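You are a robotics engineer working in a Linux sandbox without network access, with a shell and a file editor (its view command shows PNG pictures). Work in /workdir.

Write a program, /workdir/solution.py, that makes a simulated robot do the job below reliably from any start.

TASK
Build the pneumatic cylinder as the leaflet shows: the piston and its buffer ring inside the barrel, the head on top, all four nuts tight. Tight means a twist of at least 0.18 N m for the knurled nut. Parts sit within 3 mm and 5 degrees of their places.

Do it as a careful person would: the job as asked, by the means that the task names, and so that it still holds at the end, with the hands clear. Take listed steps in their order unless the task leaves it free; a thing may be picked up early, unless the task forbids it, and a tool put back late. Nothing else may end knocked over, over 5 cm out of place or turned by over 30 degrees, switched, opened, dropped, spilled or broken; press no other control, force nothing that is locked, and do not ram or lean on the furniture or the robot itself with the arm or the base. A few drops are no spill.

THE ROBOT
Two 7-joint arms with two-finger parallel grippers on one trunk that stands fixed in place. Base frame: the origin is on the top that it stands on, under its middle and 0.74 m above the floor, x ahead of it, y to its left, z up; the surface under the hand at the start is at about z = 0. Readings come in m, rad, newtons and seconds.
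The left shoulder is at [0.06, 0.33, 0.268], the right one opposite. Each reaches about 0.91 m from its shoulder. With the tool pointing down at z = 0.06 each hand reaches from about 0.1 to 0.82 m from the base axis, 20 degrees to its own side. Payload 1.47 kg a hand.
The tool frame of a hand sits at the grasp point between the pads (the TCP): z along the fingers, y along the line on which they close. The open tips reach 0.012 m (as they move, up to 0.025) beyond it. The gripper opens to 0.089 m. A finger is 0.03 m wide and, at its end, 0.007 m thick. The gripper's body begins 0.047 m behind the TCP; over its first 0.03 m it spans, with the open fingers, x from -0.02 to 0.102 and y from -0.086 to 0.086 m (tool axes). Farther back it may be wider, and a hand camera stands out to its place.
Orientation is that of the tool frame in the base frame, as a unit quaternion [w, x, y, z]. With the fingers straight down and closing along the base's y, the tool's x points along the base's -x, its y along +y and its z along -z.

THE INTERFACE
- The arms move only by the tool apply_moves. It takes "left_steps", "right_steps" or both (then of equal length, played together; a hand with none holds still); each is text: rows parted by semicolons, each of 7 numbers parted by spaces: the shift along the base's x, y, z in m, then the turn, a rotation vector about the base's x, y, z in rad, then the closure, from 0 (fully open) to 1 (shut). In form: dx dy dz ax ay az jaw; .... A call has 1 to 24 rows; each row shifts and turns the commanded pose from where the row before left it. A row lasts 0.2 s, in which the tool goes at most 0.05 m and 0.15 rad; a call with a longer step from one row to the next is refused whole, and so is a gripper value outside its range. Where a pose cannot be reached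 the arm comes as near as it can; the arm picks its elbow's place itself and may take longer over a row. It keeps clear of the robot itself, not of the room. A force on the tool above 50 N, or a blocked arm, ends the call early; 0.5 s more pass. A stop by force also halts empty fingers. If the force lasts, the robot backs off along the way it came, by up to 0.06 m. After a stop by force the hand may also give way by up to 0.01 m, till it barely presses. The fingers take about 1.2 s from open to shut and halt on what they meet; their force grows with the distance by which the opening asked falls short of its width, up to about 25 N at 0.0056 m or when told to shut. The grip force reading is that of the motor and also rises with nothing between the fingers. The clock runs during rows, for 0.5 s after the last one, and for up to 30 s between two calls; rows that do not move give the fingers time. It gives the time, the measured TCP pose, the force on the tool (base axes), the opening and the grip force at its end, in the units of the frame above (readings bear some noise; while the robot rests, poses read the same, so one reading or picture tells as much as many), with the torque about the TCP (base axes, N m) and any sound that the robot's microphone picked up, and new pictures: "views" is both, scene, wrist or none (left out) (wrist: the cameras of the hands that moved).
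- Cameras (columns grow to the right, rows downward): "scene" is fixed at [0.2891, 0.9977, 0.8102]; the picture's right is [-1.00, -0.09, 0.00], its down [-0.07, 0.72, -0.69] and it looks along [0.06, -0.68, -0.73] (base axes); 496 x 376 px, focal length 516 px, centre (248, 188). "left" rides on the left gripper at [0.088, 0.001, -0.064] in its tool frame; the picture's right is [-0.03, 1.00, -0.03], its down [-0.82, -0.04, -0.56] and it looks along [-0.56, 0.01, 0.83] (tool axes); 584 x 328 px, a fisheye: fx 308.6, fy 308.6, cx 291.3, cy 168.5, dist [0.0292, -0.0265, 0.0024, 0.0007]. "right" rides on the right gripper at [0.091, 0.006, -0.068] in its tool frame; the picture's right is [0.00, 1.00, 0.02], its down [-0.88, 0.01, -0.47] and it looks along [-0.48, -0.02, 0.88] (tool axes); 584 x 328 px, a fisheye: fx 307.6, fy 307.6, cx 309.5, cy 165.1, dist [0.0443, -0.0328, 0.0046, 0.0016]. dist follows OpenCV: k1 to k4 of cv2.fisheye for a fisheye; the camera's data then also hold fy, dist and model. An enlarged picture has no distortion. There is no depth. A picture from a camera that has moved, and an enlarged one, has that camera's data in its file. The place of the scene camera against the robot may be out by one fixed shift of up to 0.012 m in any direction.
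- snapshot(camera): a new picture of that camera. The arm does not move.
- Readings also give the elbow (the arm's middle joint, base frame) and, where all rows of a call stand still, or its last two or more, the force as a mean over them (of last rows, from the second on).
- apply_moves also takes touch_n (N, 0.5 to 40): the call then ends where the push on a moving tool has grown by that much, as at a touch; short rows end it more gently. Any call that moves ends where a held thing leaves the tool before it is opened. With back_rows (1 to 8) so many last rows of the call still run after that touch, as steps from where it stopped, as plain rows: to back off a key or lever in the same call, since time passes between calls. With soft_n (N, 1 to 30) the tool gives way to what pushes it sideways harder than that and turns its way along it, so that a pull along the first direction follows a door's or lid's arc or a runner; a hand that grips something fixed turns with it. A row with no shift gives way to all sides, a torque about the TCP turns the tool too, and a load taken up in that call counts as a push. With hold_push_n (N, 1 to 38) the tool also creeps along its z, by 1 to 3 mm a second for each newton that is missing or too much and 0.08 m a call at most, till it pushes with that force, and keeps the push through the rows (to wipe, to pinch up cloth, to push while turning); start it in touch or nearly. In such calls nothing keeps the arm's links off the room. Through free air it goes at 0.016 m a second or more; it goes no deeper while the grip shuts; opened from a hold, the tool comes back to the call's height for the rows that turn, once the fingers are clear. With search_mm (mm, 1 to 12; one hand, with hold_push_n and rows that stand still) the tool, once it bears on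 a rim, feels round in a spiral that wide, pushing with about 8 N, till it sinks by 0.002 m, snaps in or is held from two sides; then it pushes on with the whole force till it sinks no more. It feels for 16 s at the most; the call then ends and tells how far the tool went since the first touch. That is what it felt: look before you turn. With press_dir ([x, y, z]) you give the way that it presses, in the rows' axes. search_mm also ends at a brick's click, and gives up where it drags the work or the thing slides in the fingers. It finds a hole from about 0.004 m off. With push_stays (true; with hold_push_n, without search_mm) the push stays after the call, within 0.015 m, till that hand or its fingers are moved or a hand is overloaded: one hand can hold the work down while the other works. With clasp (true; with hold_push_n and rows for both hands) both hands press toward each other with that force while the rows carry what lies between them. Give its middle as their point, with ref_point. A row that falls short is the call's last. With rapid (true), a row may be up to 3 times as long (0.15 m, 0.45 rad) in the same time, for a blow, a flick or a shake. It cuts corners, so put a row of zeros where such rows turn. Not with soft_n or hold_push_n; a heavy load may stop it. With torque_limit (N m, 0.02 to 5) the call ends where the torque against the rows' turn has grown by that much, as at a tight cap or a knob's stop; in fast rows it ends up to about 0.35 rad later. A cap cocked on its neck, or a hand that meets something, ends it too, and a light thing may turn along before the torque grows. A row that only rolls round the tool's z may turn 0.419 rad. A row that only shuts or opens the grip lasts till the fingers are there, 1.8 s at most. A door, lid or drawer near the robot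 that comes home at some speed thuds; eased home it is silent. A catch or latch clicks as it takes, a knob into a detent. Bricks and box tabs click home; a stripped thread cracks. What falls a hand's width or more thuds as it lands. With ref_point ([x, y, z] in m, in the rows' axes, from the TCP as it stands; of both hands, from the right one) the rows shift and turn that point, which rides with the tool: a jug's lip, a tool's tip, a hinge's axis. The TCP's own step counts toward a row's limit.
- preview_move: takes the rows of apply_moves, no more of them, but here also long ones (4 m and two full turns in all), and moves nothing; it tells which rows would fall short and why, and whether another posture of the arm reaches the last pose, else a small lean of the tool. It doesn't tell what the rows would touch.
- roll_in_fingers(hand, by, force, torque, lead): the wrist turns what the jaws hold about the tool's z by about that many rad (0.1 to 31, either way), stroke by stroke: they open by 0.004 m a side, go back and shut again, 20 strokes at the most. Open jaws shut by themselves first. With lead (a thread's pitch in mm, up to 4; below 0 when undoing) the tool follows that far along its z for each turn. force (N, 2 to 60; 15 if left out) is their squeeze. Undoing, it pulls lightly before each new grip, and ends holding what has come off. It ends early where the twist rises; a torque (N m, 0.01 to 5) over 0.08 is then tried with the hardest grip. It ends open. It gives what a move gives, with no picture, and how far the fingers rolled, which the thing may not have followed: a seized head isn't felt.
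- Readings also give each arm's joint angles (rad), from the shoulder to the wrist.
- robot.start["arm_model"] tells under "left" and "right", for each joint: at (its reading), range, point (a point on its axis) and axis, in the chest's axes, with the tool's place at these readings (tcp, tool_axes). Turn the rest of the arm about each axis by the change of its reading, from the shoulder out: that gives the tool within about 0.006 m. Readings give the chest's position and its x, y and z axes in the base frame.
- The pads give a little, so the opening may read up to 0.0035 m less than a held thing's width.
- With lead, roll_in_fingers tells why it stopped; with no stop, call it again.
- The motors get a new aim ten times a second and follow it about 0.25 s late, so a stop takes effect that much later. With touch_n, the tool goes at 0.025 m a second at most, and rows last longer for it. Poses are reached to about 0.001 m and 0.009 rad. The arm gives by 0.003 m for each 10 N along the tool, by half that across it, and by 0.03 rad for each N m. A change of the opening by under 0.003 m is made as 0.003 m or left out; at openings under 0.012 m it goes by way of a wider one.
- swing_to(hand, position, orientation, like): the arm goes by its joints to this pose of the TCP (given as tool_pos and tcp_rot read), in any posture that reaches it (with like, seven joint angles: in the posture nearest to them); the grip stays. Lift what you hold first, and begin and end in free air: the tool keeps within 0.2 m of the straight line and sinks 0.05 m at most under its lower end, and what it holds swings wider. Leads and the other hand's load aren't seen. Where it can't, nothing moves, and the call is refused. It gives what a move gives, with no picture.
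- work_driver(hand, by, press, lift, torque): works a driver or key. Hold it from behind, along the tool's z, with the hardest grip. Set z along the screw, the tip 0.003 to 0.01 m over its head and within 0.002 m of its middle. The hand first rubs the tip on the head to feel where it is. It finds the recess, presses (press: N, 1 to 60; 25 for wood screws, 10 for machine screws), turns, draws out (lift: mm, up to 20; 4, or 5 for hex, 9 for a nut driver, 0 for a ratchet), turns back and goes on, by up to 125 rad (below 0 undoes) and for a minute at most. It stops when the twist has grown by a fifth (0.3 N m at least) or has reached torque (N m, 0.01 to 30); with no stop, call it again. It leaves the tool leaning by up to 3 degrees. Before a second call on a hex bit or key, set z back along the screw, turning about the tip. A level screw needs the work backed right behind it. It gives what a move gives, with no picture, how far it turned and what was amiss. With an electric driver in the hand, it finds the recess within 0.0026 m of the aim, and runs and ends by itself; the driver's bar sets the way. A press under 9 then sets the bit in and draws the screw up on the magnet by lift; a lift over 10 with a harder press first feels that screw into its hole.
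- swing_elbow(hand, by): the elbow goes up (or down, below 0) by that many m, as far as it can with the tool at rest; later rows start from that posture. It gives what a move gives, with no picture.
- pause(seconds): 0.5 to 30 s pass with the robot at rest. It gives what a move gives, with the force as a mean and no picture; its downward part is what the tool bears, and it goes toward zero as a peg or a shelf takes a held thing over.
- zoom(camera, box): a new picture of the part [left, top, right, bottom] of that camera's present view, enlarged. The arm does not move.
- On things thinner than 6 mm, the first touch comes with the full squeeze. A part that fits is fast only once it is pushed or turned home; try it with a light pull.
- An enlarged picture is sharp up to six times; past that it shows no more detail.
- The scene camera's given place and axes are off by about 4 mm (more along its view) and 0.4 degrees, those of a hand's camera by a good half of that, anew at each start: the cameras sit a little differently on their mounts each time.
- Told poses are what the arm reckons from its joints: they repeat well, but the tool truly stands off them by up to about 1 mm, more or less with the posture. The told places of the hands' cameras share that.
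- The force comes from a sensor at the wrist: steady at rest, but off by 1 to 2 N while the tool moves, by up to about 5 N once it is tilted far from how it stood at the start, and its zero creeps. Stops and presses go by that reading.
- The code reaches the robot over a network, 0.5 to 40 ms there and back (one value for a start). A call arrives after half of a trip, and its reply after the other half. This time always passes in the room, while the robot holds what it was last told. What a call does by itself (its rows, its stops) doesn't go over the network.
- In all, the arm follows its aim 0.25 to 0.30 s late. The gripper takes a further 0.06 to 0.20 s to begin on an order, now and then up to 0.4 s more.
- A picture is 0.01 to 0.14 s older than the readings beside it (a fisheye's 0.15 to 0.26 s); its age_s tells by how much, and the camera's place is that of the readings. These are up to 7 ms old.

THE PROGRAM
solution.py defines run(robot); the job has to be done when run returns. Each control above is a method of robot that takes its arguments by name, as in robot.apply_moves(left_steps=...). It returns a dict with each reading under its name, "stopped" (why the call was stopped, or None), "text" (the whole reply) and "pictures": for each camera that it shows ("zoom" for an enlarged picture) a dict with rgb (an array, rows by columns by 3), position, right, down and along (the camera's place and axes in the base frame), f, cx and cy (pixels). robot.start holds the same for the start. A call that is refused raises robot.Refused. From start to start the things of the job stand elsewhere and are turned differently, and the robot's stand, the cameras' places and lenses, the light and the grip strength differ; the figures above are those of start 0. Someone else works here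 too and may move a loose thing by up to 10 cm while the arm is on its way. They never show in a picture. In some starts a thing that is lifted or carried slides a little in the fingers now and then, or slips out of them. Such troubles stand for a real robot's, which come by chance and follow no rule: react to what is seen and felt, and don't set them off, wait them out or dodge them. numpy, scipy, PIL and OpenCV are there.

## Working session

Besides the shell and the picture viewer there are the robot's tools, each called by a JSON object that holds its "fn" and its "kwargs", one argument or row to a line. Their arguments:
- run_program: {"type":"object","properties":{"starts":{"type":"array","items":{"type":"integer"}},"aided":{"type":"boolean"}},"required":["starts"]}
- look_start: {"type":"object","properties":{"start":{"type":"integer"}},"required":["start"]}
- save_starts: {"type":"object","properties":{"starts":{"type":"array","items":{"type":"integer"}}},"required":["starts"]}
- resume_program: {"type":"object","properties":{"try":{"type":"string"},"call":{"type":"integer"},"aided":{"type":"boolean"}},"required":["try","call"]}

Start 0 reads:
t: 0.0
left_tool_pos: [0.395, 0.5046, 0.3214]
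left_tcp_rot: [0.0, 0.001, 1.0, 0.0]
left_contact_force: [0.0, 0.0, 0.0]
left_torque: [0.0, 0.0, 0.0]
left_finger_gap: 0.089
left_finger_force: 0.2
left_joint angles: [-1.004, -0.386, 0.431, 2.115, 0.161, 1.381, 2.508]
left_elbow: [0.0429, 0.2619, 0.5571]
right_tool_pos: [0.3885, 0.05, 0.3239]
right_tcp_rot: [0.0, 0.001, 1.0, 0.0]
right_contact_force: [0.0, 0.0, 0.0]
right_torque: [0.0, 0.0, 0.0]
right_finger_gap: 0.089
right_finger_force: 0.1
right_joint angles: [0.787, 0.08, 0.075, 1.672, -0.005, 1.391, -2.278]
right_elbow: [0.1101, -0.2739, 0.5558]
chest position: [0.0, -0.0002, 0.2681]
chest axes: [[1.0, -0.0005, 0.0], [0.0005, 1.0, 0.0], [0.0, 0.0, 1.0]]
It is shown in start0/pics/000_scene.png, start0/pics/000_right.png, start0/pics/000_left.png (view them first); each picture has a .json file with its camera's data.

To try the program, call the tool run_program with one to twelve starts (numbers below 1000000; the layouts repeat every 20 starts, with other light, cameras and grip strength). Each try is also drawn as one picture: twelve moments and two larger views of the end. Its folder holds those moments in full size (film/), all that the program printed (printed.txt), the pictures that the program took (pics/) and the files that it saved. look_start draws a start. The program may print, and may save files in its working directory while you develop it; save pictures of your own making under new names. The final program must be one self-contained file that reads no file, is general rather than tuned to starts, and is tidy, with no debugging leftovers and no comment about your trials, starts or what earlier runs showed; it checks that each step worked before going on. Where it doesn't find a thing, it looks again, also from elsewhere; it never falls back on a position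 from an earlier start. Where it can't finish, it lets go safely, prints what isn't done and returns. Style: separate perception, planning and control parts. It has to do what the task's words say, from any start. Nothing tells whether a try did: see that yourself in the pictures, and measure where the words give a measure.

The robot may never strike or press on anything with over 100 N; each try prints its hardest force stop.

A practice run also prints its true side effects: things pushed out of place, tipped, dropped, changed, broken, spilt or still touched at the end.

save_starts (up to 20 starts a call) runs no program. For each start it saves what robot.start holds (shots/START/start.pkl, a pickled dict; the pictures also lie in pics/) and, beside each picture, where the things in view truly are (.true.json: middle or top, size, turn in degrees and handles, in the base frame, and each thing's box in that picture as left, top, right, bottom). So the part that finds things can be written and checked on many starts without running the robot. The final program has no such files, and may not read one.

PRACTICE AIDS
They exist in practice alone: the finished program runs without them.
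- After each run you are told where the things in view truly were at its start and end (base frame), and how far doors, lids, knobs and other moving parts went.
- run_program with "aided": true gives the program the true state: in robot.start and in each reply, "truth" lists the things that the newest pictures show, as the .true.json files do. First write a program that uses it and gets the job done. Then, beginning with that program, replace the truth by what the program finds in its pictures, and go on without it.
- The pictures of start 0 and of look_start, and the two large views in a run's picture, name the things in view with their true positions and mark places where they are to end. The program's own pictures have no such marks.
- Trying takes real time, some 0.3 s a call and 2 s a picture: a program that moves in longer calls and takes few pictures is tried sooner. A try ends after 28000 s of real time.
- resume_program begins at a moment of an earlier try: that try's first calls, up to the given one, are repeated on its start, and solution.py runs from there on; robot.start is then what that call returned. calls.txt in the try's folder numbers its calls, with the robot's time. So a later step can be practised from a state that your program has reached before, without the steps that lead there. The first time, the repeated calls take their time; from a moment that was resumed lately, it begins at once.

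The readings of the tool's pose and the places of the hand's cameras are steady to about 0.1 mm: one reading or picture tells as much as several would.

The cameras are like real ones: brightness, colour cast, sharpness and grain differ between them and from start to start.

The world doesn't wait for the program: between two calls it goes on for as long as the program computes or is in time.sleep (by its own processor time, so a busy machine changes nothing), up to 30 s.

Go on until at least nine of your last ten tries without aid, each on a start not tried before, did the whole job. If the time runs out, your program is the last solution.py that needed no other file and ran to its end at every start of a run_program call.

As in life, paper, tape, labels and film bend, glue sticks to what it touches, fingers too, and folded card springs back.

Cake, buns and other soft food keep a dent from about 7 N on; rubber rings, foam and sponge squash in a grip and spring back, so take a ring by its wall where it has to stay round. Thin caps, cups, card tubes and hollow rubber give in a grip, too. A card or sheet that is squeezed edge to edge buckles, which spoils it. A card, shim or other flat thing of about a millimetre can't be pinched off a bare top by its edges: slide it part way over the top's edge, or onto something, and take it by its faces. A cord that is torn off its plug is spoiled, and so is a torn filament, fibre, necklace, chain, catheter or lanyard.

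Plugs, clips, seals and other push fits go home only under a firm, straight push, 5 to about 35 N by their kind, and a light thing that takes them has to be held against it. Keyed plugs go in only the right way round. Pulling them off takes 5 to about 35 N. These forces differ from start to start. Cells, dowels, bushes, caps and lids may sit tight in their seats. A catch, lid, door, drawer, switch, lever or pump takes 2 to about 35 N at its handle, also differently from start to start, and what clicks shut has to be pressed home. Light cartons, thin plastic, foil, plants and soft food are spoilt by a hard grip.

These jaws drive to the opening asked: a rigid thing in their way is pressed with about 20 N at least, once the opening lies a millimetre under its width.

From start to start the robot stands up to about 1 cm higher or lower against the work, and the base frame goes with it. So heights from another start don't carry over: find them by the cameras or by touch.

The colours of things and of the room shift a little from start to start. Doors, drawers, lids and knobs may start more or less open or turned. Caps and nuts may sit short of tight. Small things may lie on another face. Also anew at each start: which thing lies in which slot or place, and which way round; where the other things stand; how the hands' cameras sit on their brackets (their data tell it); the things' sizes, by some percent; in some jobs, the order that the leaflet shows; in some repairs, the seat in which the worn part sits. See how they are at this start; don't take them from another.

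```bash
cd /workdir && ls -laR . | head -50 && cat start0/pics/*.json; nproc; free -g; python3 -c "import cv2, numpy, scipy; print(cv2.__version__, numpy.__version__, scipy.__version__)"
```

```text
.:
total 16
drwxr-xr-x  4 agent agent 4096 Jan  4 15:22 .
drwxr-xr-x 22 root  root  4096 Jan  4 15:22 ..
drwxr-xr-x  2 agent agent 4096 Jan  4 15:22 pics
drwxr-xr-x  3 agent agent 4096 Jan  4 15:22 start0

./pics:
total 8
drwxr-xr-x 2 agent agent 4096 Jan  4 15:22 .
drwxr-xr-x 4 agent agent 4096 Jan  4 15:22 ..

./start0:
total 12
drwxr-xr-x 3 agent agent 4096 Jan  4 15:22 .
drwxr-xr-x 4 agent agent 4096 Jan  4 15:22 ..
drwxr-xr-x 2 agent agent 4096 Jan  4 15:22 pics

./start0/pics:
total 844
drwxr-xr-x 2 agent agent   4096 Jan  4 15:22 .
drwxr-xr-x 3 agent agent   4096 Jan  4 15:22 ..
-rw-r--r-- 1 agent agent    271 Jan  1  1970 000_left.json
-rw-r--r-- 1 agent agent 272338 Jan  1  1970 000_left.png
-rw-r--r-- 1 agent agent    276 Jan  1  1970 000_right.json
-rw-r--r-- 1 agent agent 252246 Jan  1  1970 000_right.png
-rw-r--r-- 1 agent agent    198 Jan  1  1970 000_scene.json
-rw-r--r-- 1 agent agent 311794 Jan  1  1970 000_scene.png
{"position": [0.3057, 0.505, 0.3854], "right": [0.0322, 0.999, 0.0322], "down": [0.825, -0.0447, 0.5633], "along": [0.5641, 0.0084, -0.8256], "f": 308.6, "cx": 291.3, "cy": 168.5, "fy": 308.6, "dist": [0.0292, -0.0265, 0.0024, 0.0007], "model": "fisheye", "age_s": 0.244}{"position": [0.2977, 0.0559, 0.3921], "right": [-0.0002, 0.9997, -0.0218], "down": [0.8803, 0.0105, 0.4744], "along": [0.4745, -0.0191, -0.8801], "f": 307.6, "cx": 309.5, "cy": 165.1, "fy": 307.6, "dist": [0.0443, -0.0328, 0.0046, 0.0016], "model": "fisheye", "age_s": 0.183}{"position": [0.2891, 0.9977, 0.8102], "right": [-0.996, -0.0899, 0.0], "down": [-0.0653, 0.7234, -0.6873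], "along": [0.0618, -0.6845, -0.7264], "f": 516.5, "cx": 248.0, "cy": 188.0, "age_s": 0.031}2
               total        used        free      shared  buff/cache   available
Mem:               3           0           3           0           0           3
Swap:              0           0           0
4.12.0 2.3.5 1.16.1
```

View /workdir/start0/pics/000_scene.png

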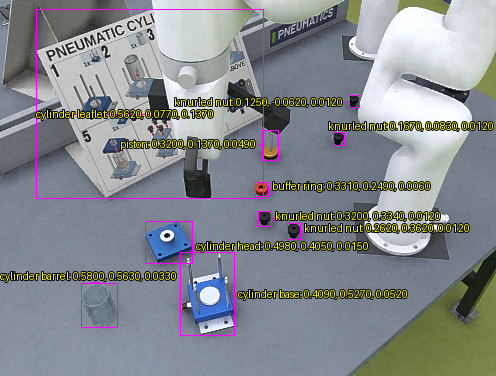

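View /workdir/start0/pics/000_right.png

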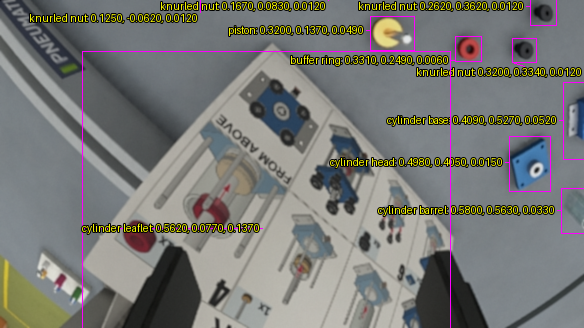

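View /workdir/start0/pics/000_left.png

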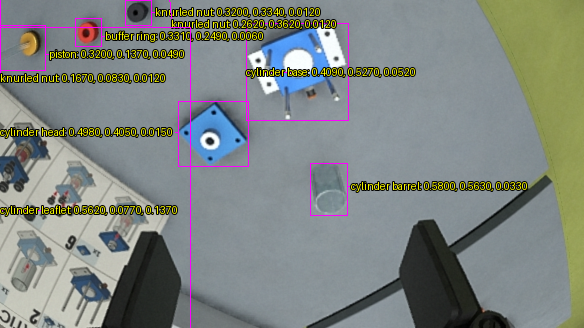

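{"fn": "save_starts", "kwargs": {
  "starts": [0,1,2,3,4,5,6,7,8,9,10,11,12,13,14,15,16,17,18,19]
}}

```text
shots/0: start.pkl, pics/000_scene.true.json, pics/000_right.true.json, pics/000_left.true.json
shots/1: start.pkl, pics/000_scene.true.json, pics/000_right.true.json, pics/000_left.true.json
shots/2: start.pkl, pics/000_scene.true.json, pics/000_right.true.json, pics/000_left.true.json
shots/3: start.pkl, pics/000_scene.true.json, pics/000_right.true.json, pics/000_left.true.json
shots/4: start.pkl, pics/000_scene.true.json, pics/000_right.true.json, pics/000_left.true.json
shots/5: start.pkl, pics/000_scene.true.json, pics/000_right.true.json, pics/000_left.true.json
shots/6: start.pkl, pics/000_scene.true.json, pics/000_right.true.json, pics/000_left.true.json
shots/7: start.pkl, pics/000_scene.true.json, pics/000_right.true.json, pics/000_left.true.json
shots/8: start.pkl, pics/000_scene.true.json, pics/000_right.true.json, pics/000_left.true.json
shots/9: start.pkl, pics/000_scene.true.json, pics/000_right.true.json, pics/000_left.true.json
shots/10: start.pkl, pics/000_scene.true.json, pics/000_right.true.json, pics/000_left.true.json
shots/11: start.pkl, pics/000_scene.true.json, pics/000_right.true.json, pics/000_left.true.json
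shots/12: start.pkl, pics/000_scene.true.json, pics/000_right.true.json, pics/000_left.true.json
shots/13: start.pkl, pics/000_scene.true.json, pics/000_right.true.json, pics/000_left.true.json
shots/14: start.pkl, pics/000_scene.true.json, pics/000_right.true.json, pics/000_left.true.json
shots/15: start.pkl, pics/000_scene.true.json, pics/000_right.true.json, pics/000_left.true.json
shots/16: start.pkl, pics/000_scene.true.json, pics/000_right.true.json, pics/000_left.true.json
shots/17: start.pkl, pics/000_scene.true.json, pics/000_right.true.json, pics/000_left.true.json
shots/18: start.pkl, pics/000_scene.true.json, pics/000_right.true.json, pics/000_left.true.json
shots/19: start.pkl, pics/000_scene.true.json, pics/000_right.true.json, pics/000_left.true.json
```

```bash
cd /workdir && ls shots/0 shots/0/pics && cat shots/0/pics/000_scene.true.json && python3 -c "
import pickle
d=pickle.load(open('shots/0/start.pkl','rb'))
for k,v in d.items():
    if k=='pictures':
        for c,p in v.items():
            print(c,{a:(b if a!='rgb' else b.shape) for a,b in p.items()})
    else: print(k,repr(v))
"
```

```text
shots/0:
pics
start.pkl

shots/0/pics:
000_left.json
000_left.png
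000_left.true.json
000_right.json
000_right.png
000_right.true.json
000_scene.json
000_scene.png
000_scene.true.json
{"time_s": 0.0, "things": [{"name": "cylinder base", "centre": [0.409, 0.527, 0.052], "size": [0.11, 0.086, 0.105], "yaw": 110.0, "tilt": 0, "foot_top_z": [0.0, 0.105], "box": [180, 252, 234, 335]}, {"name": "cylinder barrel", "centre": [0.58, 0.563, 0.033], "size": [0.045, 0.045, 0.066], "yaw": -157.0, "tilt": 0, "foot_top_z": [0.0, 0.066], "box": [81, 283, 117, 327]}, {"name": "piston", "centre": [0.32, 0.137, 0.049], "size": [0.037, 0.037, 0.098], "yaw": -151.0, "tilt": 0, "foot_top_z": [0.0, 0.098], "box": [262, 130, 278, 160]}, {"name": "buffer ring", "centre": [0.331, 0.249, 0.006], "size": [0.028, 0.028, 0.013], "yaw": 23.0, "tilt": 0, "foot_top_z": [0.0, 0.013], "box": [255, 182, 268, 196]}, {"name": "cylinder head", "centre": [0.498, 0.405, 0.015], "size": [0.068, 0.068, 0.029], "yaw": -58.0, "tilt": 0, "foot_top_z": [0.0, 0.029], "box": [145, 221, 192, 263]}, {"name": "knurled nut", "centre": [0.32, 0.334, 0.012], "size": [0.025, 0.025, 0.024], "yaw": -43.0, "tilt": 0, "foot_top_z": [0.0, 0.023], "box": [258, 211, 271, 226]}, {"name": "knurled nut", "centre": [0.262, 0.362, 0.012], "size": [0.025, 0.025, 0.024], "yaw": 73.0, "tilt": 0, "foot_top_z": [0.0, 0.023], "box": [287, 223, 300, 239]}, {"name": "knurled nut", "centre": [0.167, 0.083, 0.012], "size": [0.025, 0.025, 0.024], "yaw": -68.0, "tilt": 0, "foot_top_z": [0.0, 0.023], "box": [333, 132, 344, 145]}, {"name": "knurled nut", "centre": [0.125, -0.062, 0.012], "size": [0.025, 0.025, 0.024], "yaw": -69.0, "tilt": 0, "foot_top_z": [0.0, 0.023], "box": [349, 95, 359, 107]}, {"name": "cylinder leaflet", "centre": [0.562, 0.077, 0.137], "size": [0.434, 0.199, 0.274], "yaw": -136.0, "tilt": 0, "foot_top_z":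 [0.0, 0.274], "box": [36, 9, 263, 198]}]}stopped None
text 't: 0.0\nleft_tool_pos: [0.395, 0.5046, 0.3214]\nleft_tcp_rot: [0.0, 0.001, 1.0, 0.0]\nleft_contact_force: [0.0, 0.0, 0.0]\nleft_torque: [0.0, 0.0, 0.0]\nleft_finger_gap: 0.089\nleft_finger_force: 0.2\nleft_joint angles: [-1.004, -0.386, 0.431, 2.115, 0.161, 1.381, 2.508]\nleft_elbow: [0.0429, 0.2619, 0.5571]\nright_tool_pos: [0.3885, 0.05, 0.3239]\nright_tcp_rot: [0.0, 0.001, 1.0, 0.0]\nright_contact_force: [0.0, 0.0, 0.0]\nright_torque: [0.0, 0.0, 0.0]\nright_finger_gap: 0.089\nright_finger_force: 0.1\nright_joint angles: [0.787, 0.08, 0.075, 1.672, -0.005, 1.391, -2.278]\nright_elbow: [0.1101, -0.2739, 0.5558]\nchest position: [0.0, -0.0002, 0.2681]\nchest axes: [[1.0, -0.0005, 0.0], [0.0005, 1.0, 0.0], [0.0, 0.0, 1.0]]'
t 0.0
left_tool_pos [0.395, 0.5046, 0.3214]
left_tcp_rot [0.0, 0.001, 1.0, 0.0]
left_contact_force [0.0, 0.0, 0.0]
left_torque [0.0, 0.0, 0.0]
left_finger_gap 0.089
left_finger_force 0.2
left_joint angles [-1.004, -0.386, 0.431, 2.115, 0.161, 1.381, 2.508]
left_elbow [0.0429, 0.2619, 0.5571]
right_tool_pos [0.3885, 0.05, 0.3239]
right_tcp_rot [0.0, 0.001, 1.0, 0.0]
right_contact_force [0.0, 0.0, 0.0]
right_torque [0.0, 0.0, 0.0]
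right_finger_gap 0.089
right_finger_force 0.1
right_joint angles [0.787, 0.08, 0.075, 1.672, -0.005, 1.391, -2.278]
right_elbow [0.1101, -0.2739, 0.5558]
chest position [0.0, -0.0002, 0.2681]
chest axes [[1.0, -0.0005, 0.0], [0.0005, 1.0, 0.0], [0.0, 0.0, 1.0]]
scene {'position': array([0.2891, 0.9977, 0.8102]), 'right': array([-0.996 , -0.0899,  0.    ]), 'down': array([-0.0653,  0.7234, -0.6873]), 'along': array([ 0.0618, -0.6845, -0.7264]), 'f': 516.5, 'cx': 248.0, 'cy': 188.0, 'age_s': 0.031, 'rgb': (376, 496, 3)}
right {'position': array([0.2977, 0.0559, 0.3921]), 'right': array([-2.000e-04,  9.997e-01, -2.180e-02]), 'down': array([0.8803, 0.0105, 0.4744]), 'along': array([ 0.4745, -0.0191, -0.8801]), 'f': 307.6, 'cx': 309.5, 'cy': 165.1, 'fy': 307.6, 'dist': array([ 0.0443, -0.0328,  0.0046,  0.0016]), 'model': 'fisheye', 'age_s': 0.183, 'rgb': (328, 584, 3)}
left {'position': array([0.3057, 0.505 , 0.3854]), 'right': array([0.0322, 0.999 , 0.0322]), 'down': array([ 0.825 , -0.0447,  0.5633]), 'along': array([ 0.5641,  0.0084, -0.8256]), 'f': 308.6, 'cx': 291.3, 'cy': 168.5, 'fy': 308.6, 'dist': array([ 0.0292, -0.0265,  0.0024,  0.0007]), 'model': 'fisheye', 'age_s': 0.244, 'rgb': (328, 584, 3)}
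arm_model {'left': {'at': [-1.00444, -0.38572, 0.43075, 2.11604, 0.16092, 1.38125, 2.50821], 'range': [[-3.05433, 3.05433], [-2.02458, 2.05949], [-3.05433, 3.05433], [-0.05236, 3.15905], [-3.05433, 3.05433], [-1.65806, 3.10669], [-3.05433, 3.05433]], 'point': [[0.06, 0.33, 0.0], [0.06, 0.33, 0.0], [0.0008, 0.237, 0.2715], [0.0431, 0.2625, 0.2895], [0.3333, 0.4599, 0.3002], [0.3333, 0.4599, 0.3002], [0.3947, 0.5048, 0.2032]], 'axis': [[0.0, 0.0, -1.0], [-0.8439, 0.5366, 0.0], [0.2019, 0.3175, -0.9265], [-0.5592, 0.814, 0.1571], [-0.7922, -0.5806, 0.1881], [-0.5912, 0.8066, -0.0003], [-0.0004, 0.0, 1.0]], 'slides': [False, False, False, False, False, False, False], 'tcp': [0.3947, 0.5048, 0.0534], 'tool_axes': [[-1.0, 0.0009, -0.0004], [0.0009, 1.0, 0.0], [0.0004, 0.0, -1.0]]}, 'right': {'at': [0.78714, 0.07941, 0.0747, 1.67168, -0.00593, 1.39085, -2.27835], 'range': [[-3.05433, 3.05433], [-2.02458, 2.05949], [-3.05433, 3.05433], [-0.05236, 3.15905], [-3.05433, 3.05433], [-1.65806, 3.10669], [-3.05433, 3.05433]], 'point': [[0.06, -0.33, 0.0], [0.06, -0.33, 0.0], [0.0764, -0.3135, 0.2921], [0.1105, -0.2738, 0.288], [0.339, -0.0076, 0.3029], [0.339, -0.0076, 0.3029], [0.3885, 0.0501, 0.2058]], 'axis': [[0.0, 0.0, 1.0], [-0.7083, 0.7059, 0.0], [0.0561, 0.0562, 0.9968], [-0.7588, 0.6513, 0.0059], [0.6399, 0.7473, -0.1791], [-0.7596, 0.6505, 0.0], [-0.0001, -0.0001, -1.0]], 'slides': [False, False, False, False, False, False, False], 'tcp': [0.3884, 0.0501, 0.056], 'tool_axes': [[-1.0, 0.0007, 0.0001], [0.0007, 1.0, -0.0001], [-0.0001, -0.0001, -1.0]]}}
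```

```bash
cd /workdir && python3 -c "
import json,glob
for s in range(20):
    seen={}
    for c in ['scene','left','right']:
        d=json.load(open(f'shots/{s}/pics/000_{c}.true.json'))
        print(s,c,len(d), type(d))
        break
    break
import cv2,numpy as np,pickle
ims=[pickle.load(open(f'shots/{s}/start.pkl','rb'))['pictures']['scene']['rgb'] for s in range(20)]
for k in range(2):
    a=ims[k*12:k*12+12]
    while len(a)<12:a.append(np.zeros_like(a[0]))
    cv2.imwrite(f'/tmp/sc{k}.png',np.vstack([np.hstack(a[i*4:i*4+4]) for i in range(3)])[...,::-1])
"
```

```text
0 scene 2 <class 'dict'>
```

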